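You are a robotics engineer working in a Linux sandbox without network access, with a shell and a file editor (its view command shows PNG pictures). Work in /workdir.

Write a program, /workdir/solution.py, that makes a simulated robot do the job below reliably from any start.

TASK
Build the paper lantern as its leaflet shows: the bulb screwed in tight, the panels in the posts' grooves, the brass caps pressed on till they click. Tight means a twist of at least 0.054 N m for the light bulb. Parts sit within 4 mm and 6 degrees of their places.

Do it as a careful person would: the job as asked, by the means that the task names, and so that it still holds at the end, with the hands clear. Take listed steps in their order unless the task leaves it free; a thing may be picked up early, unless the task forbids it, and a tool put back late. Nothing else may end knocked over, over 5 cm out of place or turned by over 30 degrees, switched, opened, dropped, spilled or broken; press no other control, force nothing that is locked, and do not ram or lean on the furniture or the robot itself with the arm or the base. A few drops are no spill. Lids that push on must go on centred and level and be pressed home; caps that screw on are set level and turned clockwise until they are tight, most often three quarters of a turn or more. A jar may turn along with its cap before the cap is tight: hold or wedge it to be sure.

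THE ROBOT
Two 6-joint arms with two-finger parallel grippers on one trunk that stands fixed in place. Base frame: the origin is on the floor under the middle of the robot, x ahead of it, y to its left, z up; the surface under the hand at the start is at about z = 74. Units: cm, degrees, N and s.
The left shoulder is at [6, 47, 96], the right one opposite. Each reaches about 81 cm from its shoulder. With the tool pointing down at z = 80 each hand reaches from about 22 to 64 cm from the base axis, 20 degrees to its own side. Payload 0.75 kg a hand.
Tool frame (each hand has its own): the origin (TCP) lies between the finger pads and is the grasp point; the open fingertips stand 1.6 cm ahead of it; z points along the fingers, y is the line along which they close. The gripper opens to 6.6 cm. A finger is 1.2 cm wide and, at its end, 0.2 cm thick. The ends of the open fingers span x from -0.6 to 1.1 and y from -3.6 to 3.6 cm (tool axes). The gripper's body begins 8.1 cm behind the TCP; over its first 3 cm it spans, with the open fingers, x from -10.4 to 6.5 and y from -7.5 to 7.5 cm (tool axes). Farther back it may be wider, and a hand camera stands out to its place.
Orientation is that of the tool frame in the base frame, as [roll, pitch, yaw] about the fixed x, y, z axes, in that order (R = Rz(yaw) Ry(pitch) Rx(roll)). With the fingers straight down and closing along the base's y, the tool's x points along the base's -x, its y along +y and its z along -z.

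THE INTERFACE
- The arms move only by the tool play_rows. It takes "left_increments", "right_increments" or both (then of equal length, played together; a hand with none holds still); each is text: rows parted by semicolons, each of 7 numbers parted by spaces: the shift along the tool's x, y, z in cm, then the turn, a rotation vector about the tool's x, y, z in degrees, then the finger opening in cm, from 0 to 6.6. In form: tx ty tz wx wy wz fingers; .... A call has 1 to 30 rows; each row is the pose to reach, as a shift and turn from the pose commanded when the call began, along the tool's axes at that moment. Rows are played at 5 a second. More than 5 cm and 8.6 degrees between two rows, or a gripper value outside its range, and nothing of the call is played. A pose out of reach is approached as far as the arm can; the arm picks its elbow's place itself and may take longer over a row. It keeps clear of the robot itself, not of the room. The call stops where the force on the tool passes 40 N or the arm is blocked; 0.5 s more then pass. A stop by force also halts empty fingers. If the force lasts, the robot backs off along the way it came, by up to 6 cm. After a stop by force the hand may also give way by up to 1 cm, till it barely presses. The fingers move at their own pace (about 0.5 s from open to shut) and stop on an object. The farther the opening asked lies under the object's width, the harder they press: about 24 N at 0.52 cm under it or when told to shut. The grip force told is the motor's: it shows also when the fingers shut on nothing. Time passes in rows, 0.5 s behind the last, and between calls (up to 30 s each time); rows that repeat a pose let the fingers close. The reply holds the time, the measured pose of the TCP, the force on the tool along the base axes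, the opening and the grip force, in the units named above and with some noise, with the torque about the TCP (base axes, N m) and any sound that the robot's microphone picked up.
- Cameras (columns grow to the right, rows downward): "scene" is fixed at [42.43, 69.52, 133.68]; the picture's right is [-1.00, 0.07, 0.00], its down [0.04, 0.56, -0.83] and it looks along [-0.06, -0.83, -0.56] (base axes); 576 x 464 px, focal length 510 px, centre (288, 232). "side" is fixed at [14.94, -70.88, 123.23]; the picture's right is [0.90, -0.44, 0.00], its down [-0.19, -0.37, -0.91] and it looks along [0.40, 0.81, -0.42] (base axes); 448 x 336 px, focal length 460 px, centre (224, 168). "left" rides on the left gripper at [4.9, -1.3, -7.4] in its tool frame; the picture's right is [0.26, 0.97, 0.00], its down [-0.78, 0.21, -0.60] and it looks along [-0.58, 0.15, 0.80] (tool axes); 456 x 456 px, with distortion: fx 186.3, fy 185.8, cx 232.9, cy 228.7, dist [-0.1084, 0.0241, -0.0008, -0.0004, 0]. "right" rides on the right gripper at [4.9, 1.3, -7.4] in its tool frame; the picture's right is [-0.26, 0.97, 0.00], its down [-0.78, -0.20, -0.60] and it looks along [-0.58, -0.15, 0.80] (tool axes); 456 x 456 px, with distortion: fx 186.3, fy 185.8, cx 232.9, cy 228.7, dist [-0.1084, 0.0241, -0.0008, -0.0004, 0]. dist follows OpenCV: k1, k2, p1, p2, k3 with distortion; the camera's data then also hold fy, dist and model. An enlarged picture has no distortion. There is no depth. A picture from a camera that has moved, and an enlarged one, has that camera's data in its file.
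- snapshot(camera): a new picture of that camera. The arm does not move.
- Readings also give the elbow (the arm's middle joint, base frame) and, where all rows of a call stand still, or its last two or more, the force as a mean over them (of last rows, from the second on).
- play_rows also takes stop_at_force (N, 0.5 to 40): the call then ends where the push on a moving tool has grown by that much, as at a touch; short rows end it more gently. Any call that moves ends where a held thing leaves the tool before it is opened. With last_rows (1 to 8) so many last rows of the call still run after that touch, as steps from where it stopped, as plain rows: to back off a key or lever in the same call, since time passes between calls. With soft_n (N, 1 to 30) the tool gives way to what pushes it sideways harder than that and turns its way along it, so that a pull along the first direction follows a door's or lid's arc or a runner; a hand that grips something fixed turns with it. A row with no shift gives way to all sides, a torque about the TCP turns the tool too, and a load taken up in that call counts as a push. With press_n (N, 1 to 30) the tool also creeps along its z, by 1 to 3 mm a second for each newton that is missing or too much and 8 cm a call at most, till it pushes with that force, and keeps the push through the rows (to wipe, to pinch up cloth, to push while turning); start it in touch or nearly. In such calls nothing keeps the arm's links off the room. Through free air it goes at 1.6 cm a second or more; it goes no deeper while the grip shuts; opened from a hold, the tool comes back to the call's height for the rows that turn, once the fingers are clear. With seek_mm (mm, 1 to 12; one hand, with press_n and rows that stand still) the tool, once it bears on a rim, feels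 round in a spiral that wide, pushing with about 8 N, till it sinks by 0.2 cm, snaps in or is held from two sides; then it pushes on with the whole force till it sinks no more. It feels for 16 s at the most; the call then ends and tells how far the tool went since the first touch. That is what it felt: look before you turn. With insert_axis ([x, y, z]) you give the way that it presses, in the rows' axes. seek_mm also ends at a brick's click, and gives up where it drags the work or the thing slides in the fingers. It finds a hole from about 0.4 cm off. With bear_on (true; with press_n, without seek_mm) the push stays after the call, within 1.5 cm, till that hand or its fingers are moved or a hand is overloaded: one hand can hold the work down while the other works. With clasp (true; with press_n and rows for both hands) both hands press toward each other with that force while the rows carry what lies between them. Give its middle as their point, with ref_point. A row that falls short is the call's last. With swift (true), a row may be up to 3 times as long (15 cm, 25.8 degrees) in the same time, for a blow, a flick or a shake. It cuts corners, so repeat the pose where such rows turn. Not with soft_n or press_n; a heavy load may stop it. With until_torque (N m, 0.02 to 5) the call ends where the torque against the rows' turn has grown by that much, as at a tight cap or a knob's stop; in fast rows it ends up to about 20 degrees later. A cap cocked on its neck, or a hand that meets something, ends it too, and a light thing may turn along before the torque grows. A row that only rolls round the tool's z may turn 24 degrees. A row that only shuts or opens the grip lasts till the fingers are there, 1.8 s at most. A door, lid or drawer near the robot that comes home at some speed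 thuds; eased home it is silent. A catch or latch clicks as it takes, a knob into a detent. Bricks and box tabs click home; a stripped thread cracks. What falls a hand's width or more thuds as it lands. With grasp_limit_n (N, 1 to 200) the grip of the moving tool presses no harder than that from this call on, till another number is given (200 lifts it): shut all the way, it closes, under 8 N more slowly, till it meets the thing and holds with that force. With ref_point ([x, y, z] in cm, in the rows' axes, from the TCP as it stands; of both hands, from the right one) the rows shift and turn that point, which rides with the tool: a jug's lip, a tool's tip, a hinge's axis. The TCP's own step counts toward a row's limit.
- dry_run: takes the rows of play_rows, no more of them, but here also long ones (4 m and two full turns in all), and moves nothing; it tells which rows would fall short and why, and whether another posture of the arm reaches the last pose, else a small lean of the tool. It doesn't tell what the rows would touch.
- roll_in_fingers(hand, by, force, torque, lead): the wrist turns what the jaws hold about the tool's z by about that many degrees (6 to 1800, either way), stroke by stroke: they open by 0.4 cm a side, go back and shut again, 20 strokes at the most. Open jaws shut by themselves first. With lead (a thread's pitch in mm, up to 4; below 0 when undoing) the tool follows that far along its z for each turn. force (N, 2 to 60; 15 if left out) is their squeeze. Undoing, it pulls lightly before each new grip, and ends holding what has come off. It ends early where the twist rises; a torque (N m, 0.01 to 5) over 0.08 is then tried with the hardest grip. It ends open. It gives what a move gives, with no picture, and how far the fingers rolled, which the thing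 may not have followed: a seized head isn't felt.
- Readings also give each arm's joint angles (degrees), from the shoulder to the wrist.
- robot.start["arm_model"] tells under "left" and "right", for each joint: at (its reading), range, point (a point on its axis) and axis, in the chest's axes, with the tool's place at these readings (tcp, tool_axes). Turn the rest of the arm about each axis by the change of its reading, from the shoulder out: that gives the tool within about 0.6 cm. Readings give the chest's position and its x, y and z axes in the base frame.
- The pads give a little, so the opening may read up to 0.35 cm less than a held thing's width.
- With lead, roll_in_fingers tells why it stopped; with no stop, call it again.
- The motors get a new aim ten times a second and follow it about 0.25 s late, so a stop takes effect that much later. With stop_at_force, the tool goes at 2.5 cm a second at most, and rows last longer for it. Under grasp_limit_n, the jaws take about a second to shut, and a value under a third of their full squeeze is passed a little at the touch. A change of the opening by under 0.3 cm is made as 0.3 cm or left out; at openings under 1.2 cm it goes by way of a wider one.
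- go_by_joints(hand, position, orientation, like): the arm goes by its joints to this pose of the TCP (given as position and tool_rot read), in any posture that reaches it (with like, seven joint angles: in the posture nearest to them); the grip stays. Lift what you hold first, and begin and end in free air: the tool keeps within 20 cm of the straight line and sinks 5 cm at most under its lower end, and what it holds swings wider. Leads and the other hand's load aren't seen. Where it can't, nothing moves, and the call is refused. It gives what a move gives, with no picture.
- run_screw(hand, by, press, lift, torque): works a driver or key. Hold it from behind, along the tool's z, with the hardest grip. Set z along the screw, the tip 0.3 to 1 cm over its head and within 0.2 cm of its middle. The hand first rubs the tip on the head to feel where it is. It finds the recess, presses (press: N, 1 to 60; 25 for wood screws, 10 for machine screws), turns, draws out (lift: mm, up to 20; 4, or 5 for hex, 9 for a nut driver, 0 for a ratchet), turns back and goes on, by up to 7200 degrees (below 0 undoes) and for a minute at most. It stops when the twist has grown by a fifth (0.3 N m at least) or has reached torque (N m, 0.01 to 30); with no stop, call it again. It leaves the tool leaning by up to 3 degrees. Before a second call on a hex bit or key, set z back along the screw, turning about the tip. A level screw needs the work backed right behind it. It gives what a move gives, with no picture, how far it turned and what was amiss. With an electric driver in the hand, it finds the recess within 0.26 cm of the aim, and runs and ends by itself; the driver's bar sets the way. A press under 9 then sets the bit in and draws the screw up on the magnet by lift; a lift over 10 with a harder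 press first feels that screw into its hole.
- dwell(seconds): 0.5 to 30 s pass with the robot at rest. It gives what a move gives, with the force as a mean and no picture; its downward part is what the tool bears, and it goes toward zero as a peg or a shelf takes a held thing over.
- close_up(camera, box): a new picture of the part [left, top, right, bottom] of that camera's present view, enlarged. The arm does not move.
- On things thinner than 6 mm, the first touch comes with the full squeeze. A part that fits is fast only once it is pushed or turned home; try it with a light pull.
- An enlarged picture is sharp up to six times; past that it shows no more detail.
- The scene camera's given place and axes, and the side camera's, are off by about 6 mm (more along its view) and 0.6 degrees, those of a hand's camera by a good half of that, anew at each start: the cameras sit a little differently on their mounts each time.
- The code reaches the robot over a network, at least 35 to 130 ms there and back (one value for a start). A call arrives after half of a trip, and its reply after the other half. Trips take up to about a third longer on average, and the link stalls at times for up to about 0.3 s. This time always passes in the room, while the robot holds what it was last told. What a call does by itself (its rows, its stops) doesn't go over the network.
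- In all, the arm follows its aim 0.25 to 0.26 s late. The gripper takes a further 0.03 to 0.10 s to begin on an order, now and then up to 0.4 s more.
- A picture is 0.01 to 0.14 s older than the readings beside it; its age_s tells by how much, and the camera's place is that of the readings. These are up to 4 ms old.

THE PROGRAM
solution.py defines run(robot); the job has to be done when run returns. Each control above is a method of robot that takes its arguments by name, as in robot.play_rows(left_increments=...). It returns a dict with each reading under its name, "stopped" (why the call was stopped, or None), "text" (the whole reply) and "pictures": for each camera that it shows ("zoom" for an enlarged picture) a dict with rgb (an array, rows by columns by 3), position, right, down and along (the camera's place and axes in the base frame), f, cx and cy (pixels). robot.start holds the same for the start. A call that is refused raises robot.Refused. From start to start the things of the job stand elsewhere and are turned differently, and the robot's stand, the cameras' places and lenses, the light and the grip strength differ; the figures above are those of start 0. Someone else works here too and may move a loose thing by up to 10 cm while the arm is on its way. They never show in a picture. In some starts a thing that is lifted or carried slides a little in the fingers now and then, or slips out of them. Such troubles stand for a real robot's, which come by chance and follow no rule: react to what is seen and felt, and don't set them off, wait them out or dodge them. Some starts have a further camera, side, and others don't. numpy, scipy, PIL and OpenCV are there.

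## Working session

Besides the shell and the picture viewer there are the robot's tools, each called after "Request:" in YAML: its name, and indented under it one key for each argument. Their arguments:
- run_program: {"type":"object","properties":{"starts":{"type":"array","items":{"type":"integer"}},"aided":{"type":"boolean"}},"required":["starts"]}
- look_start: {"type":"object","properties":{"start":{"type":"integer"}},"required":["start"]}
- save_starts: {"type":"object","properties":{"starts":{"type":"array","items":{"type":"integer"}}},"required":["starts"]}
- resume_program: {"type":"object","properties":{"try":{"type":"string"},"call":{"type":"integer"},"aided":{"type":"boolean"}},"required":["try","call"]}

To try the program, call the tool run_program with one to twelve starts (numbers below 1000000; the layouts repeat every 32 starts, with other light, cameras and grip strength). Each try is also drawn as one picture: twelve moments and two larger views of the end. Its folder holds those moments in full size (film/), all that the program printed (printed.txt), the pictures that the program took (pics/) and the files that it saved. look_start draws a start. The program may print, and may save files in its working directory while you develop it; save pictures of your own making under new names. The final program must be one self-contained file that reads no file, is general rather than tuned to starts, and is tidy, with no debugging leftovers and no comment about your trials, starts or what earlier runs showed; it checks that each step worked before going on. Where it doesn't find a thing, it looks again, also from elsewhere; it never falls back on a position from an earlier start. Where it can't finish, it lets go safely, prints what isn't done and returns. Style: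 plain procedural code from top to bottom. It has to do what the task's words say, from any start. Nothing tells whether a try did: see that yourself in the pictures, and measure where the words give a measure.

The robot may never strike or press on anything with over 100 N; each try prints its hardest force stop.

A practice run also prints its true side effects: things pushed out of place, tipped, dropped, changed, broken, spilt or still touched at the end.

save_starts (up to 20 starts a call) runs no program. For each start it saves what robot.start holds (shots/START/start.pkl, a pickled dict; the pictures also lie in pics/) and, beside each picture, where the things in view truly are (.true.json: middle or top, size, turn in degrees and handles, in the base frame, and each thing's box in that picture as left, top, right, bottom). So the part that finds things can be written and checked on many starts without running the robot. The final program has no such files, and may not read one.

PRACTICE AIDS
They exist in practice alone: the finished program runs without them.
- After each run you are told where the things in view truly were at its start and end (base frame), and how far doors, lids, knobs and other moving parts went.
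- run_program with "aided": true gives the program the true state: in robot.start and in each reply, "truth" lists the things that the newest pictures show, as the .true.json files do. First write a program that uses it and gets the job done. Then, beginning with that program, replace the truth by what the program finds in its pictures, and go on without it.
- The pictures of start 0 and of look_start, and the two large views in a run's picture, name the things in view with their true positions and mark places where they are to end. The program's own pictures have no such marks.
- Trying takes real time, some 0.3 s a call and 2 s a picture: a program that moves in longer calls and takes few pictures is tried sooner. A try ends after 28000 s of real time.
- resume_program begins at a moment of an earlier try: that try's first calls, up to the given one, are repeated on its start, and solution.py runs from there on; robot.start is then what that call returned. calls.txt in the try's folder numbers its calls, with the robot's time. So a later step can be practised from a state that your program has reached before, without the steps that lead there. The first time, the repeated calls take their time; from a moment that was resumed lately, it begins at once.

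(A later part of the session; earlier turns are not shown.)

```bash
cd /workdir && cat src/h_grips.py src/i_handling.py
```

```text
# ---------------------------------------------------------------- ways to hold the parts
# A grip is a pose of the tool in the part's axes. A cap that is taken askew turns as the fingers
# shut, so each grip has a second pose for when it is held. Ease is the opposite of cost.

BACK, SPARE, LIFT = 4.5, 0.9, 4.5
LAST_RESORT = 15.0
SLANT = {"bulb": 0.55, "cap": 0.12}


def grip_set(kind, grips, cost, width, squeeze=200, held=None):
    body = [(grips, np.concatenate([body_boxes(hand) for hand in HANDS]))]
    keep = gaps(body, box_list([(np.eye(4), SHAPES[kind]["boxes"])])) > 0.7
    return {"taken": grips[keep], "held": (grips if held is None else held)[keep], "cost": cost[keep],
            "width": (width + 0 * cost)[keep], "squeeze": squeeze}


def base_grips():
    azimuth, lean = combinations(all_round(24), np.array([0, 15, 30, 45, 57]) * DEG)
    low_edge = FINGER_TIP * np.cos(lean) + 0.6 * np.sin(lean)
    grips = shift(0, 0, BASE_TOP + 0.4 + low_edge) @ tool_turn(azimuth, lean) @ shift(-0.3, 0, 0)
    grips[:, :2, 3] -= 0.5 * grips[:, :2, 2]
    return grip_set("base", grips, (lean / (35 * DEG)) ** 2, 3.15)


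def post_grips():
    height, azimuth, lean = combinations([8, 9.5, 11, 12.5, 14], all_round(4), np.arange(-60, 71, 10) * DEG)
    cost = ((height - 9) / 4) ** 2 + ((np.abs(lean) - 40 * DEG) / (30 * DEG)) ** 2 + 1.0 * (lean <= 0)
    return grip_set("post", shift(0, 0, height) @ tool_turn(azimuth, lean) @ shift(-0.3, 0, 0), cost, 1.6)


def panel_grips():
    along, azimuth, lean = combinations(np.arange(-3.75, 3.8, 0.75), all_round(2), np.arange(-70, 71, 10) * DEG)
    grips = turn_z(azimuth) @ shift(along, 0, PANEL_HEIGHT - 0.3) @ tool_turn(0, lean) @ shift(-0.3, 0, 0)
    return grip_set("panel", grips, (along / 3.5) ** 2 + (lean / (60 * DEG)) ** 2 + 0.5 * (lean < -20 * DEG), 0.5)


def frame_grips():
    azimuth, lean = combinations(all_round(2), np.arange(-30, 61, 10) * DEG)
    grips = shift(0, 0, HANDLE_TOP - 0.6) @ tool_turn(azimuth, lean) @ shift(-0.3, 0, 0)
    return grip_set("frame", grips, ((lean - 15 * DEG) / (35 * DEG)) ** 2, 1.22)


def round_grips(kind, heights, pulls, skews):
    """Grips all round a body of revolution; and, for one that lies, grips that are askew to it."""
    leans = np.arange(-130, 131, 10) * DEG
    sideways = all_round(24)[np.abs(np.sin(all_round(24))) < SLANT[kind]]
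    height, azimuth, lean, skew = np.c_[combinations(heights, all_round(24), leans, [0]),
                                        combinations(heights, sideways, leans, np.array(skews) * DEG)]
    width = 2 * np.interp(height + 0.5, *SHAPES[kind]["profile"].T[::-1]) + 2 * np.abs(skew)
    grips = tool_turn(azimuth, lean) @ shift(-0.3, 0, -np.interp(height, heights, pulls))
    return shift(0, 0, height), skew, grips, width


def cap_grips():
    middle, skew, grips, width = round_grips("cap", [1.3], [0.95], np.r_[-120:-14:15, 15:121:15])
    endways = np.abs(skew) > 50 * DEG
    return grip_set("cap", middle @ turn_x(skew) @ grips, (wrap(skew, np.pi / 2) / (20 * DEG)) ** 2 + 2 * endways,
                    np.where(endways, 2.7 + 0.4 * np.abs(np.cos(skew)), width),
                    held=middle @ turn_x(endways * np.sign(skew) * np.pi / 2) @ grips)


def bulb_grips():
    middle, skew, grips, width = round_grips("bulb", [1.0, 2.5, 3.9, 5.3], [0.9, 0.65, 0.45, 0.4], [-30, -15, 15, 30])
    cost = (skew / (15 * DEG)) ** 2 + ((middle[:, 2, 3] - 4.8) / 2.5) ** 2
    return grip_set("bulb", middle @ turn_x(skew) @ grips, cost, width, 12)


GRIPS = {"base": base_grips(), "post": post_grips(), "panel": panel_grips(), "frame": frame_grips(),
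         "cap": cap_grips(), "bulb": bulb_grips()}


def clearance(cell, hand, tools, opening, fixed):
    """The room that an arm has at these tool poses. The fingertips may come right down to the table."""
    base = shoulder(cell, hand)
    bodies = arm_bodies(hand, link_poses(base, posture(base, tools)), opening)
    lowered = np.concatenate([shift(0, 0, -0.8) @ fixed[0][:1], fixed[0][1:]]), fixed[1]
    return np.minimum(gaps(bodies[:-2], fixed, 2.0) - 0.5, gaps(bodies[-2:], lowered, 1.5))


def reach_ease(cell, hand, tools, rise, least_elbow):
    """How far from the limits of its joints an arm is at these tool poses, above them and behind them."""
    qs = posture(shoulder(cell, hand), np.array([tools, shift(0, 0, rise) @ tools, tools @ shift(0, 0, -BACK)]))
    bend = np.minimum(joint_room(qs), qs[..., 2] - least_elbow).min(0) / DEG
    lean = np.arccos(np.clip(-tools[..., 2, 2], -1, 1)) / DEG
    costs = (np.maximum(15 - bend, 0) / 8) ** 2 + (lean / 70) ** 4 + LAST_RESORT * ((bend < 1) | (lean > 78))
    return np.where((bend > -2) & (lean < 82), -costs, -np.inf)


def passing_room(cell, hand, name, tools, widths, rise, most):
    """The least room that an arm has as it comes to and leaves each of the first so many different tool poses."""
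    keys = (tools.reshape(-1, 16) @ np.sqrt(np.arange(2, 18)) + widths).round(4)
    _, first, same_as = np.unique(keys, return_index=True, return_inverse=True)
    fixed, free = room(cell, [name]), np.full(len(first), -1.0)
    free[np.argsort(first)[:most]] = 1.5
    for up, back in ((0, 0), (0, 0.5), (0, 1), (0.33, 0), (0.66, 0), (1, 0)):
        left = first[free > -0.3]
        if len(left):
            passing = shift(0, 0, up * rise) @ tools[left] @ shift(0, 0, -back * BACK)
            here = clearance(cell, hand, passing, widths[left] + SPARE * (up == 0), fixed)
            free[same_as[left]] = np.minimum(free[same_as[left]], here)
    return free[same_as]


def ease(cell, hand, name, places, state, before, rise=LIFT, most=1200):
    """For each place of a part and each grip, how easily a hand comes and goes there, added to an ease before.

    Only the most promising at each place are tried for room; with most = 0, what stands in the way is disregarded.
    """
    grips, widths = GRIPS[kind_of(name)][state], GRIPS[kind_of(name)]["width"]
    if holder_of(cell, name):
        grips, widths = inverse(cell["poses"][name])[None], np.array([cell["arms"][hand]["width"]])
    result = np.zeros((len(places), len(grips))) + before
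    slant, down = np.abs(places[:, 2, :3] @ grips[:, :3, 1].T), places[:, 2, :3] @ grips[:, :3, 2].T < -0.2
    level = slant < (0.6 if len(grips) == 1 else SLANT.get(kind_of(name), 0.12))
    place, grip = np.nonzero(np.isfinite(result) & down & level)
    tools = places[place] @ grips[grip]
    reach = reach_ease(cell, hand, tools, rise, 25 * DEG if state == "taken" else 35 * DEG)
    score = result[place, grip] + reach - (slant[place, grip] / 0.25) ** 2
    best = np.lexsort((-score, place))
    best = best[np.isfinite(score[best])]
    rank = np.arange(len(best)) - np.searchsorted(place[best], place[best])
    best = best[np.argsort(2 * np.log1p(rank) - score[best])]
    free = passing_room(cell, hand, name, tools[best], widths[grip[best]], rise, most) if most else np.full(len(best), 1.5)
    best, free = best[free > -0.3], free[free > -0.3]
    result[:] = -np.inf
    result[place[best], grip[best]] = score[best] - (np.maximum(1.2 - free, 0) / 0.6) ** 2 - LAST_RESORT * (free < 0.1)
    return result


def as_if_loose(cell, name):
    return dict(cell, parents={**cell["parents"], name: None})


def lift_for(cell, name):
    """How far a part has to be lifted to be free."""
    return RISE[kind_of(name)] if cell["parents"][name] == "base" else LIFT


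def ease_of_taking(cell, hand, name):
    """For each grip, how easily a hand takes a part where it is. Grips like those tried before count less."""
    if holder_of(cell, name):
        return np.array([0 if holder_of(cell, name) == hand else -np.inf])
    grips, pose = GRIPS[kind_of(name)], pose_of(cell, name)
    repeats = sum(np.linalg.norm((pose @ grips["taken"] - tool) * (3, 3, 3, 1), axis=(1, 2)) < 2
                  for by, tool in cell["tried"] if by == hand and np.linalg.norm((tool - pose)[:3, 3]) < 15)
    return ease(cell, hand, name, pose[None], "taken", -grips["cost"] - 3 * repeats, lift_for(cell, name))[0]


def best_move(cell, name, places, costs=0, rise=LIFT):
    """The easiest way to carry a part to one of the places: its ease, the hand, the grip's and the place's index."""
    moves = []
    for hand in HANDS:
        before = ease_of_taking(cell, hand, name) - np.reshape(costs, (-1, 1))
        scores = ease(cell, hand, name, places, "held", before, rise)
        place, grip = np.unravel_index(np.argmax(scores), scores.shape)
        moves.append((scores[place, grip], hand, grip, place))
    return max(moves, key=lambda move: move[0])


# ---------------------------------------------------------------- where the parts belong, in the base's axes

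GROOVE_TOP = POST_TOP - BASE_TOP
OVER_PINS = GROOVE_TOP + 2.6
BULB_TIGHT, BULB_LEAD = 3.04, 0.28


def post_place(corner):
    """A post at a corner, its grooves facing its neighbours."""
    return shift(*PITCH * CORNERS[corner], HOLE_FLOOR) @ turn_z(np.pi + corner * np.pi / 2)


def panel_place(side, flip=0, along=0, across=0, height=0, swing=0, end=1):
    """A panel on a side. One of its ends is shifted toward its post and outward; the other swings out."""
    return (turn_z(side * np.pi / 2) @ shift(end * (PANEL_HALF + along), PITCH + across, BASE_TOP + height)
            @ turn_z(-end * swing) @ shift(-end * PANEL_HALF, 0, 0) @ turn_z(flip * np.pi))


# In the leaflet's order: for each seat of a kind, the poses at which a hand may let go of the part.
GOALS = {"bulb": [shift(0, 0, SOCKET_TOP - 0.9) @ turn_z(all_round(24))],
         "post": [post_place(corner)[None] for corner in range(4)],
         "panel": [panel_place(side, np.arange(6) % 2, height=np.repeat([0, 2, 4], 2)) for side in range(4)],
         "frame": [shift(0, 0, POST_TOP) @ turn_z(all_round(4))],
         "cap": [shift(x, y, POST_TOP + PLATE) @ turn_z(all_round(24)) for x, y in PITCH * CORNERS]}
RISE = {"bulb": LIFT, "post": LIFT, "panel": OVER_PINS, "frame": LIFT, "cap": 3.0}


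def seat(cell, local):
    """Carries a pose, or a stack of them, from the base's axes to the room's."""
    return pose_of(cell, "base") @ local


def drop_costs(goals):
    return goals[:, 2, 3] - goals[0, 2, 3]


# ---------------------------------------------------------------- taking, carrying and letting go

WEIGHT = {"frame": 1.0, "base": 6.5}
RELAY_COST = 3.5
TABLE_EDGE = -8.0
RESTS = {"cap": np.r_[turn_z(all_round(12)) @ LYING["cap"], turn_z(all_round(12))],
         "bulb": turn_z(all_round(12)) @ LYING["bulb"], "frame": turn_z(all_round(12))}


def go_to(cell, hand, tool, **options):
    """Brings the tool to a pose through free air, with the other arm out of the way."""
    q = posture(shoulder(cell, hand), tool)
    make_room(cell, hand, [q])
    insist(travel(cell, hand, q, **options) or (
        travel(cell, OTHER[hand], PARKED[OTHER[hand]]) and travel(cell, hand, q, **options)), "no free way")


def widest_opening(cell, hand, name, tool, width):
    """An opening that leaves the fingers as much room outside as inside."""
    spares = np.arange(SPARE, 2.3, 0.2)
    free = clearance(cell, hand, np.array([tool] * len(spares)), width + spares, room(cell, [name]))
    return min(6.6, width + spares[np.argmax(np.minimum(free + 0.1, spares / 2) + 0.05 * spares)])


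def reach_for(cell, hand, name, grip, width):
    """Looks at a part once more from close by and puts the open fingers round it."""
    planned = pose_of(cell, name) @ grip
    go_to(cell, hand, planned @ shift(0, 0, -BACK), opening=widest_opening(cell, hand, name, planned, width), hold=1)
    seen = sharpen(cell, name, hand, [grip[:3, 3]], 0.12, [name], rounds=3)[name]
    if seen == 0 or (not seen and cell["parents"][name] is None):
        lose(cell, name)
    insist(seen, f"{name} is not where it was")
    tool = pose_of(cell, name) @ grip
    insist(np.linalg.norm(tool[:3, 3] - planned[:3, 3]) < 1.5, f"{name} has moved")
    make_room(cell, hand, [posture(shoulder(cell, hand), tool)])
    settle(cell, hand, tool @ shift(0, 0, -2.8), 0.25)
    settle(cell, hand, tool, 0.2, tries=2)
    if borne(cell, hand):
        cell["arms"][hand]["trim"] = np.zeros(6)
        go_straight(cell, hand, shift(0, 0, max((pose_of(cell, hand) - tool)[2, 3], 0) + 0.05) @ tool)


def shut_on(cell, hand, name, grip):
    """Shuts the fingers on the part between them, which is then taken to move with the hand."""
    holding = GRIPS[kind_of(name)]
    taken, held = holding["taken"][grip], holding["held"][grip]
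    tool = pose_of(cell, name) @ taken
    set_fingers(cell, hand, 0, grasp_limit_n=holding["squeeze"])
    miss = to_twist(inverse(pose_of(cell, hand)) @ tool) * (1, 0, 1, 0, 1, 0)
    if cell["parents"][name] in (None, "racks"):
        cell["rested"][name] = cell["poses"][name], cell["parents"][name]
    set_frame(cell, name, from_twist(miss) @ inverse(held), doubt(0.01, 0.1), hand)
    loosen(cell, name, slide_doubt(cell, name, 0.15, 2))
    if kind_of(name) in LYING:
        askew = max(abs(held[2, 1]), abs(taken[2, 1] - held[2, 1]))
        loosen(cell, name, doubt(0.03, (2, 2, 4 + 30 * askew * (askew < 0.7)), held))
    cell["arms"][hand].update(holds=name, lift=WEIGHT.get(name, 0))


def take_hold(cell, hand, name, grip):
    taken, width = (GRIPS[kind_of(name)][key][grip] for key in ("taken", "width"))
    cell["tried"] = cell["tried"][-3:] + [(hand, pose_of(cell, name) @ taken)]
    reach_for(cell, hand, name, taken, width)
    shut_on(cell, hand, name, grip)


def lift(cell, hand, rise):
    """Lifts what the hand has taken, and looks how it sits in the fingers."""
    go_straight(cell, hand, shift(0, 0, rise) @ pose_of(cell, hand), 1.2, hold=1)
    line_up(cell, hand, None, shape_of(cell["arms"][hand]["holds"])["boxes"][0], 0.25)


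def pick_up(cell, hand, name, grip):
    rise = lift_for(cell, name)
    take_hold(cell, hand, name, grip)
    lift(cell, hand, rise)
    cell["tried"] = []


def let_go(cell, hand, pose, covariance, parent=None):
    """Opens the fingers and draws back. The part is taken to be at this pose."""
    arm = cell["arms"][hand]
    name, tool = arm["holds"], pose_of(cell, hand)
    arm.update(holds=None, lift=0)
    set_frame(cell, name, pose, covariance, parent)
    set_fingers(cell, hand, widest_opening(cell, hand, name, tool, arm["width"] + 0.2))
    go_straight(cell, hand, tool @ shift(0, 0, -BACK))


def tool_for(cell, hand, place):
    """The tool's pose that brings the held part to a place."""
    return place @ inverse(cell["poses"][cell["arms"][hand]["holds"]])


def bring_over(cell, hand, place, rise=LIFT):
    go_to(cell, hand, tool_for(cell, hand, shift(0, 0, rise) @ place), hold=1)
    make_room(cell, hand, [posture(shoulder(cell, hand), tool_for(cell, hand, place))])


def hover(cell, hand, place, tolerance=0.2, tries=3):
    """Brings the held part to a place in free air."""
    settle(cell, hand, tool_for(cell, hand, place), tolerance, cell["poses"][cell["arms"][hand]["holds"]][:3, 3], tries)


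def ease_in(cell, hand, *steps, pace=0.8):
    """Goes on through places of the held part, each with the force that it exerts if it is held up there."""
    return push(cell, hand, [(tool_for(cell, hand, place), force) for place, force in steps], pace)


def line_up(cell, hand, onto, points, tolerance, others=()):
    """Looks at the held part, and at what it goes onto, till some points of it are known well against that.

    Where the cameras at hand do not suffice, the other hand comes to look. A part that may lie anywhere on
    the table can be put down unseen.
    """
    name = cell["arms"][hand]["holds"]
    loosen(cell, name, slide_doubt(cell, name, 0.15, 3))
    if onto:
        loosen(cell, "base", doubt((0.1, 0.1, 0), (0, 0, 0.7)))
    names = [onto] * bool(onto) + list(others) + [name]
    seen = sharpen(cell, name, onto, points, tolerance, names)
    if not seen[name]:
        loosen(cell, name, slide_doubt(cell, name, 0.5, 20))
    if not seen[name] or seen.get(onto) == 0 or point_doubt(cell, onto, name, points) > 2 * tolerance:
        working = grown(arm_at(cell, hand, joints(cell, hand)), 5)
        again = sharpen(cell, name, onto, points, tolerance, names, OTHER[hand], working, 3)
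        if onto == "base" and seen[onto] == again[onto] == 0:
            lose(cell, onto)
        insist(onto not in cell["lost"], "the base has moved")
        insist(seen[name] or again[name] or (not onto and kind_of(name) in RESTS), f"{name} is not seen in the hand")


def on_table(cell):
    return [name for name in parts(cell, "base", *RESTS) if cell["parents"][name] is None]


def lower_onto(cell, hand, place):
    """Brings the held part down on a free place."""
    name = cell["arms"][hand]["holds"]
    check_places(cell, [other for other in on_table(cell) if np.linalg.norm((pose_of(cell, other) - place)[:2, 3])
                        < 11 + sum(np.abs(shape_of(part)["boxes"][..., :2]).max() for part in (name, other))])
    others = box_list(GROUND[1:] + loose_bodies(cell, ["racks"] * (kind_of(name) not in RESTS)))
    insist(gaps([(place[None], shape_of(name)["boxes"])], others)[0] > 0, f"the place for {name} is taken")
    bring_over(cell, hand, place)
    line_up(cell, hand, None, [(0, 0, 0)], 0.2)
    hover(cell, hand, shift(0, 0, 1.2) @ place, 0.3)
    ease_in(cell, hand, (place, -(1 + cell["arms"][hand]["lift"]) * Z))


def put_down(cell, hand, place):
    name = cell["arms"][hand]["holds"]
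    lower_onto(cell, hand, place)
    let_go(cell, hand, place, resting_doubt(name, place, 0.4, 6))
    sharpen(cell, name, hand, [(0, 0, 0)], 0.15, [name], rounds=2)


def regrip(cell, hand, grip, place):
    """Stands the held part on the table and shifts the fingers on it, opened so little that it cannot fall."""
    arm = cell["arms"][hand]
    name = arm["holds"]
    lower_onto(cell, hand, place)
    upright = levelled(pose_of(cell, name), place[2, 3])
    upright[:2, 3] += (pose_of(cell, hand)[:2, 3] - upright[:2, 3]) @ np.outer(*[pose_of(cell, hand)[:2, 1]] * 2)
    arm["holds"] = None
    set_frame(cell, name, upright, resting_doubt(name, upright, 0.2, 2))
    set_fingers(cell, hand, arm["width"] + 0.8)
    go_straight(cell, hand, upright @ GRIPS[kind_of(name)]["taken"][grip], 0.8)
    shut_on(cell, hand, name, grip)
    lift(cell, hand, LIFT)


def table_spots(cell, step):
    """Points of the table before the leaflets that things may be put on."""
    return apply(pose_of(cell, "racks"), grid_points(np.arange(-5, 27, step), np.arange(-39, 9, step), [0]))


def resting_places(cell, name, margin, count):
    """Some poses at which a part may be put down, a margin away from everything else."""
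    places = (shift(*table_spots(cell, 1.5).T)[:, None] @ RESTS.get(kind_of(name), turn_z(all_round(12)))).reshape(-1, 4, 4)
    places = cell["random"].permutation(places)[:5 * count]
    fixed = box_list(cell["scenery"] + loose_bodies(cell, [name]) + cell["reserved"])
    return places[gaps([(places, shape_of(name)["boxes"])], fixed, margin + 0.1) > margin][:count]


def onward_ease(cell, name, places, goals, worth, rise):
    """For each of the places, how easily a part gets from there to one of the goals, each of which has a worth."""
    loose, results = as_if_loose(cell, name), []
    for hand in HANDS:
        at_goal = ease(loose, hand, name, goals, "held", worth[:, None] - GRIPS[kind_of(name)]["cost"], rise, 2000).max(0)
        results.append(ease(loose, hand, name, places, "taken", at_goal, most=3000).max(1))
    return np.max(results, 0) - RELAY_COST


def best_relay(cell, name, goals, later):
    """The best move to a place on the table, from where the part gets to a goal in a later cell, by further places or not."""
    best, taking = (-np.inf, None, None, None), [ease_of_taking(cell, hand, name) for hand in HANDS]
    for margin, count, further in ((4, 300, 0), (2.5, 500, 0), (1.5, 800, 1), (1, 1200, 2)):
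        enough = best[0] > np.max(taking) - (3 + further) * RELAY_COST or np.max(taking) == -np.inf
        places = [] if enough else resting_places(cell, name, margin, count)
        if len(places):
            putting = np.array([ease(cell, hand, name, places, "held", before, most=2000) for hand, before in zip(HANDS, taking)])
            worth = onward_ease(later, name, places, goals, np.zeros(len(goals)), RISE[kind_of(name)])
            for _ in range(further):
                worth = np.maximum(worth, onward_ease(later, name, places, places, worth - RELAY_COST, LIFT))
            scores = putting + worth[:, None]
            hand, k, grip = np.unravel_index(np.argmax(scores), scores.shape)
            best = max(best, (scores[hand, k, grip], HANDS[hand], grip, places[k]), key=lambda move: move[0])
    return best


def best_regrip(cell, name, goals):
    """The best place on the table to stand a held post or panel on, and the grip near the present one to change to."""
    hand, grips, loose = holder_of(cell, name), GRIPS[kind_of(name)], as_if_loose(cell, name)
    change, places = cell["poses"][name] @ grips["taken"], resting_places(cell, name, 2.5, 400)
    near = (np.linalg.norm(change[:, :3, 3], axis=1) < 2.5) & (change[:, 1, 1] > 0.9)
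    before = np.where(near, -grips["cost"], -np.inf) - drop_costs(goals)[:, None]
    at_goal = ease(loose, hand, name, goals, "held", before, RISE[kind_of(name)]).max(0)
    scores = ease(loose, hand, name, places, "taken", ease(cell, hand, name, places, "held", 0) + at_goal)
    k, grip = np.unravel_index(np.argmax(scores), scores.shape)
    return scores[k, grip] - 2 * RELAY_COST, hand, grip, places[k]


def fetch(cell, name, goals):
    """Takes a part so that it can be brought to one of the goals, if need be by way of a place on the table.

    Gives the hand that has it and the goal's index.
    """
    kind = kind_of(name)
    for _ in range(10):
        locate_lost(cell)
        holder = holder_of(cell, name)
        score, hand, grip, goal = best_move(cell, name, goals, drop_costs(goals), RISE[kind])
        relay = (-np.inf,)
        if kind in RESTS and score < -1.5 * RELAY_COST:
            relay = best_relay(cell, name, goals, cell)
        elif holder and score < -LAST_RESORT:
            relay = best_regrip(cell, name, goals)
        if holder and relay[0] > score and kind in RESTS:
            put_down(cell, holder, relay[3])
        elif holder and relay[0] > score:
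            regrip(cell, holder, *relay[2:])
        elif holder and score > -np.inf:
            return holder, goal
        elif holder:
            tools = tool_for(cell, holder, goals)
            free = np.minimum(clearance(cell, holder, tools, cell["arms"][holder]["width"], room(cell)),
                              10 * joint_room(posture(shoulder(cell, holder), tools)))
            insist(free.max() > -0.2, f"{name} is held so that it cannot be put anywhere")
            return holder, np.argmax(free)
        else:
            score, hand, grip = max((score, hand, grip), relay[:3], key=lambda move: move[0])
            insist(score > -np.inf, f"{name} is out of reach")
            pick_up(cell, hand, name, grip)
    raise RuntimeError(f"{name} cannot be brought to its place")
```

```bash
cd /workdir && cat src/j_steps.py
```

```text
# ---------------------------------------------------------------- the bulb

def depth_at(cell, name, place):
    """How far the origin of a part lies below a place."""
    return -(inverse(place) @ pose_of(cell, name))[2, 3]


def set_bulb(cell, name, _):
    hand, k = fetch(cell, name, seat(cell, GOALS["bulb"][0]))
    goal = GOALS["bulb"][0][k]
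    bring_over(cell, hand, seat(cell, goal), 4)
    for _ in range(5):
        line_up(cell, hand, "base", [(0, 0, 0)], 0.08)
        hover(cell, hand, shift(0, 0, 1.4) @ seat(cell, goal), 0.15)
        ease_in(cell, hand, (seat(cell, goal), -2 * Z))
        line_up(cell, hand, "base", [(0, 0, 0)], 0.15)
        offset = (inverse(seat(cell, goal)) @ pose_of(cell, name))[:3, 3]
        if offset[2] < 0.45 and np.hypot(*offset[:2]) < 0.45:
            let_go(cell, hand, goal, doubt(0.1, 4), "base")
            return
        ease_in(cell, hand, (shift(0, 0, 3) @ seat(cell, goal), 0 * Z))
    raise RuntimeError("the bulb does not go into its socket")


def free_stroke(cell, hand, place):
    """The longest turn of the wrist, upright over a place, that has room: its angle and the tool's pose at its start."""
    rolls = np.arange(-150, 151, 10) * DEG
    qs = posture(shoulder(cell, hand), place @ tool_turn(0, 0)) + np.zeros((len(rolls), 1))
    qs[:, 5] = rolls
    tools = forward(shoulder(cell, hand), qs)
    free = (joint_room(qs) > 0) & (clearance(cell, hand, shift(0, 0, -1.2) @ tools, 5.4, room(cell, ["bulb"])) > 0.8)
    length, _, first = max((np.argmin(np.r_[free[k:k + 19], False]), -abs(k - 6), k) for k in range(len(rolls)))
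    return (length - 1) * 10 * DEG, tools[first]


def roll_wrist(cell, hand, angle, hold=0):
    """Turns the last joint alone. Gives the robot's reply."""
    angles = np.r_[np.linspace(0, angle, int(abs(angle) / (15 * DEG)) + 2)[1:], [angle] * hold]
    return play(cell, hand, cell["arms"][hand]["aim"] + np.outer(angles, np.eye(6)[5]))


def turn_bulb(cell, hand, stroke):
    """One stroke, in short steps where the thread may end. Tells whether the bulb held against the fingers.

    The hand bears down while it turns; otherwise the thread would lift the base and turn it along.
    """
    arm = cell["arms"][hand]
    arm.update(goal=joints(cell, hand), trim=np.zeros(6))
    push(cell, hand, [(pose_of(cell, hand), -3 * Z)])
    first, width, felt = arm["aim"][5], arm["width"], 0
    step = (cell["poses"]["bulb"][2, 3] - BULB_TIGHT - 0.15) / BULB_LEAD * 2 * np.pi
    while felt < 2 and first + stroke - arm["aim"][5] > 2 * DEG:
        step = min(max(step, 20 * DEG) if not felt else 6 * DEG, first + stroke - arm["aim"][5])
        reply = roll_wrist(cell, hand, step, hold=1)
        slipped = bool(reply["stopped"]) or arm["width"] < width - 0.35
        felt, step = 2 * slipped + (felt + 1) * (reply[hand + "_ft_torque"][2] > 0.11), 0
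    eased = arm["aim"] + give(cell, hand, link_poses(shoulder(cell, hand), joints(cell, hand)), 4 * Z)
    play(cell, hand, eased[None])
    set_fingers(cell, hand, 5.4)
    roll_wrist(cell, hand, first - arm["aim"][5])
    return felt >= 2


def screw_bulb(cell):
    """Turns the bulb stroke by stroke, till it is down on its socket and the wrist feels it hold."""
    locate_lost(cell)
    over = shift(*apply(pose_of(cell, "bulb"), (0, 0, 5.6)))
    hand = max(HANDS, key=lambda hand: free_stroke(cell, hand, over)[0] + joint_room(
        posture(shoulder(cell, hand), over @ tool_turn(0, 0)) * (1, 1, 1, 1, 1, 0)))
    stroke, tool = free_stroke(cell, hand, over)
    insist(stroke > 0, "there is no room to turn the bulb")
    reach_for(cell, hand, "bulb", inverse(pose_of(cell, "bulb")) @ tool, 3.6)
    holds, idle = 0, 0
    for _ in range(int(14 * np.pi / stroke)):
        tool[:3, 3] = apply(pose_of(cell, "bulb"), (0, 0, 5.4))
        miss = pose_of(cell, hand)[:3, 3] - tool[:3, 3]
        if np.hypot(*miss[:2]) > 0.2 or abs(miss[2]) > 0.5:
            settle(cell, hand, tool, 0.2, tries=2)
        set_fingers(cell, hand, 0, grasp_limit_n=min(12 + 2 * idle, 16))
        insist(cell["arms"][hand]["width"] > 2.5, "the bulb is not between the fingers")
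        holds = (holds + 1) * turn_bulb(cell, hand, stroke)
        loosen(cell, "base", doubt((0.1, 0.1, 0), (0, 0, 3)))
        loosen(cell, "bulb", doubt((0.02, 0.02, 0.2), (1.5, 1.5, 0)))
        seen = sharpen(cell, "bulb", "base", [(0, 0, 7)], 0.06, ["base", "bulb"])
        if seen["base"] == 0 and not find_turned(cell):
            lose(cell, "base")
        insist(seen["bulb"] and not cell["lost"], "the bulb is not seen on the base")
        above = cell["poses"]["bulb"][2, 3] - BULB_TIGHT
        idle += above < 0.1
        if holds and above < 0.14 * holds:
            go_straight(cell, hand, shift(0, 0, BACK) @ pose_of(cell, hand))
            return
    raise RuntimeError("the bulb does not get tight")


# ---------------------------------------------------------------- the posts

def tipped_post(hole, side, inset, height):
    """A post that leans toward one corner of its hole, its lowest point inset from that corner and at a height."""
    lowest = np.r_[0.8 * side, 0]
    lean = from_twist(np.r_[0, 0, 0, 8 * DEG * unit(np.cross(Z, lowest))])
    return hole @ shift(*(0.8 - inset) * side, height) @ lean @ shift(*-lowest)


def tipping_sides(cell, hand, hole):
    """The two corners of a hole that lie toward the hand, the one that leaves the arm more room first."""
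    toward = CORNERS[np.argsort(CORNERS @ (inverse(hole) @ tool_for(cell, hand, hole))[:2, 2])[:2]]
    tools = tool_for(cell, hand, np.array([tipped_post(hole, side, 0.3, 1.6) for side in toward]))
    free = clearance(cell, hand, tools, 1.6, room(cell)) + np.minimum(joint_room(posture(shoulder(cell, hand), tools)), 0.1) * 10
    return toward[np.argsort(-free)[[0, int(free.min() > 0.5)]]]


def set_post(cell, name, corner):
    """Dips a corner of the post's foot into the hole, draws it into the hole's corner and rights the post there."""
    for attempt in range(8):
        hand, _ = fetch(cell, name, seat(cell, GOALS["post"][corner]))
        hole = seat(cell, post_place(corner))
        bring_over(cell, hand, hole, 5)
        side = tipping_sides(cell, hand, hole)[attempt % 2]
        go_straight(cell, hand, tool_for(cell, hand, tipped_post(hole, side, 0.3, 3)), hold=1)
        line_up(cell, hand, "base", [(0, 0, 0)], 0.06)
        hole = seat(cell, post_place(corner))
        draw = hole[:3, :2] @ unit(side)
        hover(cell, hand, tipped_post(hole, side, 0.3, 2.5))
        ease_in(cell, hand, (tipped_post(hole, side, 0.25, 1.85), -0.8 * Z),
                (tipped_post(hole, side, 0, 1.6), 0.8 * draw - 1.2 * Z))
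        ease_in(cell, hand, (shift(0, 0, 1.5) @ hole, 0.4 * draw - 1.5 * Z))
        if depth_at(cell, name, hole) > -1.65:
            ease_in(cell, hand, (shift(0, 0, 0.8) @ hole, -1.5 * Z))
        if depth_at(cell, name, hole) > -1.2:
            ease_in(cell, hand, (hole, -3 * Z))
            line_up(cell, hand, "base", [(0, 0, 0)], 0.15)
            if abs(depth_at(cell, name, seat(cell, post_place(corner)))) < 0.4:
                let_go(cell, hand, post_place(corner), doubt((0.03, 0.03, 0.1), (0.7, 0.7, 1)), "base")
                return
        ease_in(cell, hand, (shift(0, 0, 3.5 + depth_at(cell, name, hole)) @ pose_of(cell, name), 0 * Z))
    raise RuntimeError(f"{name} does not go into its hole")


# ---------------------------------------------------------------- the panels
# The grooves are hardly wider than a panel, but a post rocks in its hole and rights itself. So an
# edge of the panel tips a post over a little and slides along it, till the groove falls onto the edge.

PANEL_FEET = [(PANEL_HALF, 0, 0), (-PANEL_HALF, 0, 0)]
SWING = 11 * DEG


def rocking_posts(cell, corners):
    """The posts at these corners; they may have rocked since they were last seen."""
    posts = [cell["fitted"]["post", corner % 4] for corner in corners]
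    for post in posts:
        loosen(cell, post, doubt((0.02, 0.02, 0), (0.8, 0.8, 1)))
    return posts


def in_grooves(cell, hand, side):
    """Whether both posts stand as close to the held panel as they can only with its edges in their grooves."""
    posts = rocking_posts(cell, (side, side + 1))
    line_up(cell, hand, "base", PANEL_FEET, 0.06, posts)
    feet = apply(pose_of(cell, cell["arms"][hand]["holds"]), PANEL_FEET)
    return all(np.abs(apply(inverse(pose_of(cell, post)), feet)[:, :2]).max(1).min() < 0.74 for post in posts)


def slide_panel(cell, hand, side, flip, end, ways, pace):
    ease_in(cell, hand, *[(seat(cell, panel_place(side, flip, *way, end)), 0 * Z) for way in ways], pace=pace)


def latch_panel(cell, hand, side, flip, end, sweep):
    """Brings one edge into its groove from the side, swings the other in and lets the second post fall onto it."""
    low, slot = GROOVE_TOP - 1.2, (cell, hand, side, flip, end)
    bring_over(cell, hand, seat(cell, panel_place(side, flip, -0.6, 0, OVER_PINS, SWING, end)), 0.7)
    line_up(cell, hand, "base", PANEL_FEET, 0.08, rocking_posts(cell, (side, side + 1)))
    hover(cell, hand, seat(cell, panel_place(side, flip, -0.6, 0, GROOVE_TOP + 0.8, SWING, end)))
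    slide_panel(*slot, [(-0.6, 0, low, SWING)], 0.8)
    slide_panel(*slot, [(0.1, across, low, SWING) for across in (0, sweep, -sweep, 0)], 0.25)
    slide_panel(*slot, [(0.6, 0, low, SWING), (0.6, 0, low, 0)], 0.5)
    for height in (low, low - 1):
        slide_panel(*slot, [(0, across, height, 0) for across in (0, sweep, -sweep, 0)], 0.25)
        if in_grooves(cell, hand, side):
            return True
        if pose_of(cell, cell["arms"][hand]["holds"])[2, 2] < np.cos(6 * DEG):
            break
    return False


def height_over_base(cell, name):
    return apply(inverse(pose_of(cell, "base")) @ pose_of(cell, name), PANEL_FEET)[:, 2].min() - BASE_TOP


def lower_panel(cell, hand, goal):
    """Slides the panel down its grooves. Tells whether nothing held it up, or only the base."""
    name = cell["arms"][hand]["holds"]
    for height in (8, 4, 0):
        place = seat(cell, shift(0, 0, max(BASE_TOP + height - goal[2, 3], 0)) @ goal)
        ease_in(cell, hand, (place, -Z * (height == 0)), pace=1.0)
        if depth_at(cell, name, place) < -0.7:
            ease_in(cell, hand, (shift(0, 0, -depth_at(cell, name, place)) @ place, 0 * Z))
            line_up(cell, hand, "base", PANEL_FEET, 0.1)
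            return height_over_base(cell, name) < 0.4
    return True


def set_panel(cell, name, side):
    for attempt in range(6):
        hand, k = fetch(cell, name, seat(cell, GOALS["panel"][side]))
        flip = k % 2
        ends = sorted((1, -1), key=lambda end: -joint_room(posture(shoulder(cell, hand), tool_for(
            cell, hand, seat(cell, panel_place(side, flip, -0.6, 0, OVER_PINS, SWING, end))))))
        end, sweep = ends[attempt // 2 % 2], 0.4 + 0.1 * (attempt % 2)
        if latch_panel(cell, hand, side, flip, end, sweep) and lower_panel(cell, hand, GOALS["panel"][side][k]):
            let_go(cell, hand, panel_place(side, flip), doubt((0.1, 0.05, 0.3), (0.7, 0.3, 0.3)), "base")
            return
        rise = OVER_PINS + 0.7 - height_over_base(cell, name)
        ease_in(cell, hand, (shift(0, 0, rise) @ pose_of(cell, name), 0 * Z), pace=1.0)
    raise RuntimeError(f"{name} does not go into its grooves")


# ---------------------------------------------------------------- the top frame

FRAME_HOLES = np.c_[PITCH * CORNERS, np.zeros(4)]


def over_pins(cell, place, posts):
    """The place, shifted and turned to where the posts' pins really are."""
    tips = apply(inverse(place), [apply(pose_of(cell, post), (0, 0, POST_TIP)) for post in posts])[:, :2]
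    holes = PITCH * np.sign(tips)
    twist = (holes[:, 0] * tips[:, 1] - holes[:, 1] * tips[:, 0]).sum() / (holes ** 2).sum()
    return place @ flat_pose(*tips.mean(0), twist, 0)


def set_top_frame(cell, name, _):
    hand, k = fetch(cell, name, seat(cell, GOALS["frame"][0]))
    goal = GOALS["frame"][0][k]
    bring_over(cell, hand, seat(cell, goal))
    for _ in range(6):
        posts = rocking_posts(cell, range(4))
        line_up(cell, hand, "base", FRAME_HOLES, 0.07, posts)
        place = over_pins(cell, seat(cell, goal), posts)
        hover(cell, hand, shift(0, 0, 2.7) @ place, 0.12, 4)
        ease_in(cell, hand, (shift(0, 0, 1.2) @ place, 0 * Z), pace=0.4)
        if depth_at(cell, name, place) > -1.7:
            ease_in(cell, hand, (place, -2 * Z), pace=0.5)
            line_up(cell, hand, "base", FRAME_HOLES, 0.15)
            if np.abs(apply(inverse(seat(cell, goal)) @ pose_of(cell, name), FRAME_HOLES)[:, 2]).max() < 0.7:
                let_go(cell, hand, goal, doubt((0.2, 0.2, 0.1), (0.5, 0.5, 1.5)), "base")
                return
        ease_in(cell, hand, (shift(0, 0, 4) @ place, 0 * Z))
    raise RuntimeError("the frame does not go onto the pins")


# ---------------------------------------------------------------- the caps

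def on_frame(cell, goal):
    """A cap's goal, shifted to the hole of the frame where that really is."""
    place = seat(cell, goal)
    holes = apply(pose_of(cell, "frame"), FRAME_HOLES + PLATE * Z)
    place[:3, 3] = holes[np.argmin(np.linalg.norm(holes - place[:3, 3], axis=1))]
    return place


def let_sway(cell):
    loosen(cell, "frame", doubt((0.15, 0.15, 0.01), (0.1, 0.1, 0.7)))


def set_cap(cell, name, corner):
    hand, k = fetch(cell, name, seat(cell, GOALS["cap"][corner]))
    goal = GOALS["cap"][corner][k]
    bring_over(cell, hand, seat(cell, goal), RISE["cap"])
    for _ in range(6):
        let_sway(cell)
        line_up(cell, hand, "frame", [(0, 0, 0)], 0.06)
        hover(cell, hand, shift(0, 0, 1.6) @ on_frame(cell, goal), 0.12, 4)
        ease_in(cell, hand, (shift(0, 0, 0.5) @ on_frame(cell, goal), -1.5 * Z), pace=0.5)
        let_sway(cell)
        line_up(cell, hand, "frame", [(0, 0, 0)], 0.1)
        offset = pose_of(cell, name)[:3, 3] - on_frame(cell, goal)[:3, 3]
        if offset[2] < 0.6 and np.hypot(*offset[:2]) < 0.5:
            place = inverse(pose_of(cell, "frame")) @ shift(0, 0, 0.2) @ on_frame(cell, goal)
            let_go(cell, hand, place, doubt((0.06, 0.06, 0.15), 2), "frame")
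            return
        ease_in(cell, hand, (shift(0, 0, RISE["cap"]) @ on_frame(cell, goal), 0 * Z))
    raise RuntimeError(f"{name} does not go onto its pin")


def pressing_pose(cell, name):
    """The hand, its pose and its opening with which the fingertips straddle a cap's knob.

    The hand leans only toward one of its fingers, so that the knob cannot slide out from between them.
    """
    azimuth, lean, roll = combinations(all_round(24), np.array([-7, 0, 7]) * DEG, np.arange(-45, 46, 7.5) * DEG)
    knob = apply(pose_of(cell, name), KNOB_HEIGHT * Z)
    spread = np.maximum(np.abs(roll), 22 * DEG) + cell["random"].uniform(0, 7 * DEG)
    tools = shift(*knob) @ tool_turn(azimuth, lean) @ turn_x(roll) @ shift(-TIPS[0], 0, -TIPS[2] - KNOB * np.cos(spread))
    costs, options = (lean / (5 * DEG)) ** 2 + (roll / (20 * DEG)) ** 2 + cell["random"].uniform(0, 0.5, len(roll)), []
    for hand in HANDS:
        qs = posture(shoulder(cell, hand), tools)
        scores = reach_ease(cell, hand, tools, 1.5, 25 * DEG) - costs - joint_travel(cell, hand, qs) / 200
        for k in np.flatnonzero(np.isfinite(scores) & (clearance(cell, hand, tools, 1.6, room(cell, [name])) > 0.5)):
            bending = (torques(link_poses(shoulder(cell, hand), qs[k]), knob, 20 * Z) / STIFFNESS)[3:]
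            options.append((scores[k] - np.linalg.norm(bending) / (2 * DEG), hand, k))
    insist(options, f"{name} is out of reach")
    _, hand, k = max(options)
    return hand, tools[k], 2 * KNOB * np.sin(spread[k])


def bear_on_cap(cell, name):
    """Presses on a cap with the fingertips, harder step by step and without drifting, till it snaps."""
    hand, tool, opening = pressing_pose(cell, name)
    grip, snaps = inverse(pose_of(cell, name)) @ tool, cell["snaps"]
    let_sway(cell)
    reach_for(cell, hand, name, grip @ shift(0, 0, -1), 0.5)
    set_fingers(cell, hand, opening)
    tool = pose_of(cell, name) @ grip
    push(cell, hand, [(tool, 1.5 * tool[:3, 2])], 0.5)
    rest, against = apply(tool, TIPS), np.zeros(3)
    for force in range(5, 33, 3):
        stopped = push(cell, hand, [(shift(*against) @ tool, -force * Z)], 0.6)["stopped"]
        drift = apply(pose_of(cell, hand), TIPS) - rest
        if cell["snaps"] > snaps or stopped or drift[2] < -0.9:
            break
        against = np.clip(against - drift * (0.7, 0.7, 0), -1, 1)
    if drift[2] < -0.7:
        restate_aim(cell, hand)
    else:
        push(cell, hand, [(tool, 0 * Z)], 1.0)
    set_fingers(cell, hand, 2.6)
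    go_straight(cell, hand, tool @ shift(0, 0, -3))


def cap_gap(cell, name):
    """Looks how high a cap stands over the frame."""
    cell["poses"][name] = shift(0, 0, PLATE + 0.1 - cell["poses"][name][2, 3]) @ cell["poses"][name]
    let_sway(cell)
    loosen(cell, name, doubt((0.02, 0.02, 0.15), 1))
    sharpen(cell, name, "frame", [(0, 0, 0)], 0.025, ["frame", name], nearest_free_hand(cell, name), rounds=3)
    return cell["poses"][name][2, 3] - PLATE


def press_caps(cell):
    """Presses on the caps till as many have been heard to snap as have been set, and they are seen to be down.

    A knock on the frame may pop off caps that were fast, so where snaps are missing any of them is doubtful.
    """
    caps = [name for (kind, _), name in cell["fitted"].items() if kind == "cap"]
    presses = dict.fromkeys(caps, 0)
    for attempt in range(4 + 3 * len(caps)):
        heard, name = cell["snaps"] >= len(caps), caps[-1]
        if attempt or heard:
            excess = {cap: cap_gap(cell, cap) - min(0.085 + 0.015 * count, 1 if heard else 0.09 * count - 0.1)
                      for cap, count in presses.items() if count or cap == name or not heard}
            name = max(excess, key=excess.get)
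            if excess[name] < 0:
                cell["snaps"] = len(caps)
                return
        bear_on_cap(cell, name)
        presses[name] += 1
    raise RuntimeError("a cap has not clicked")
```

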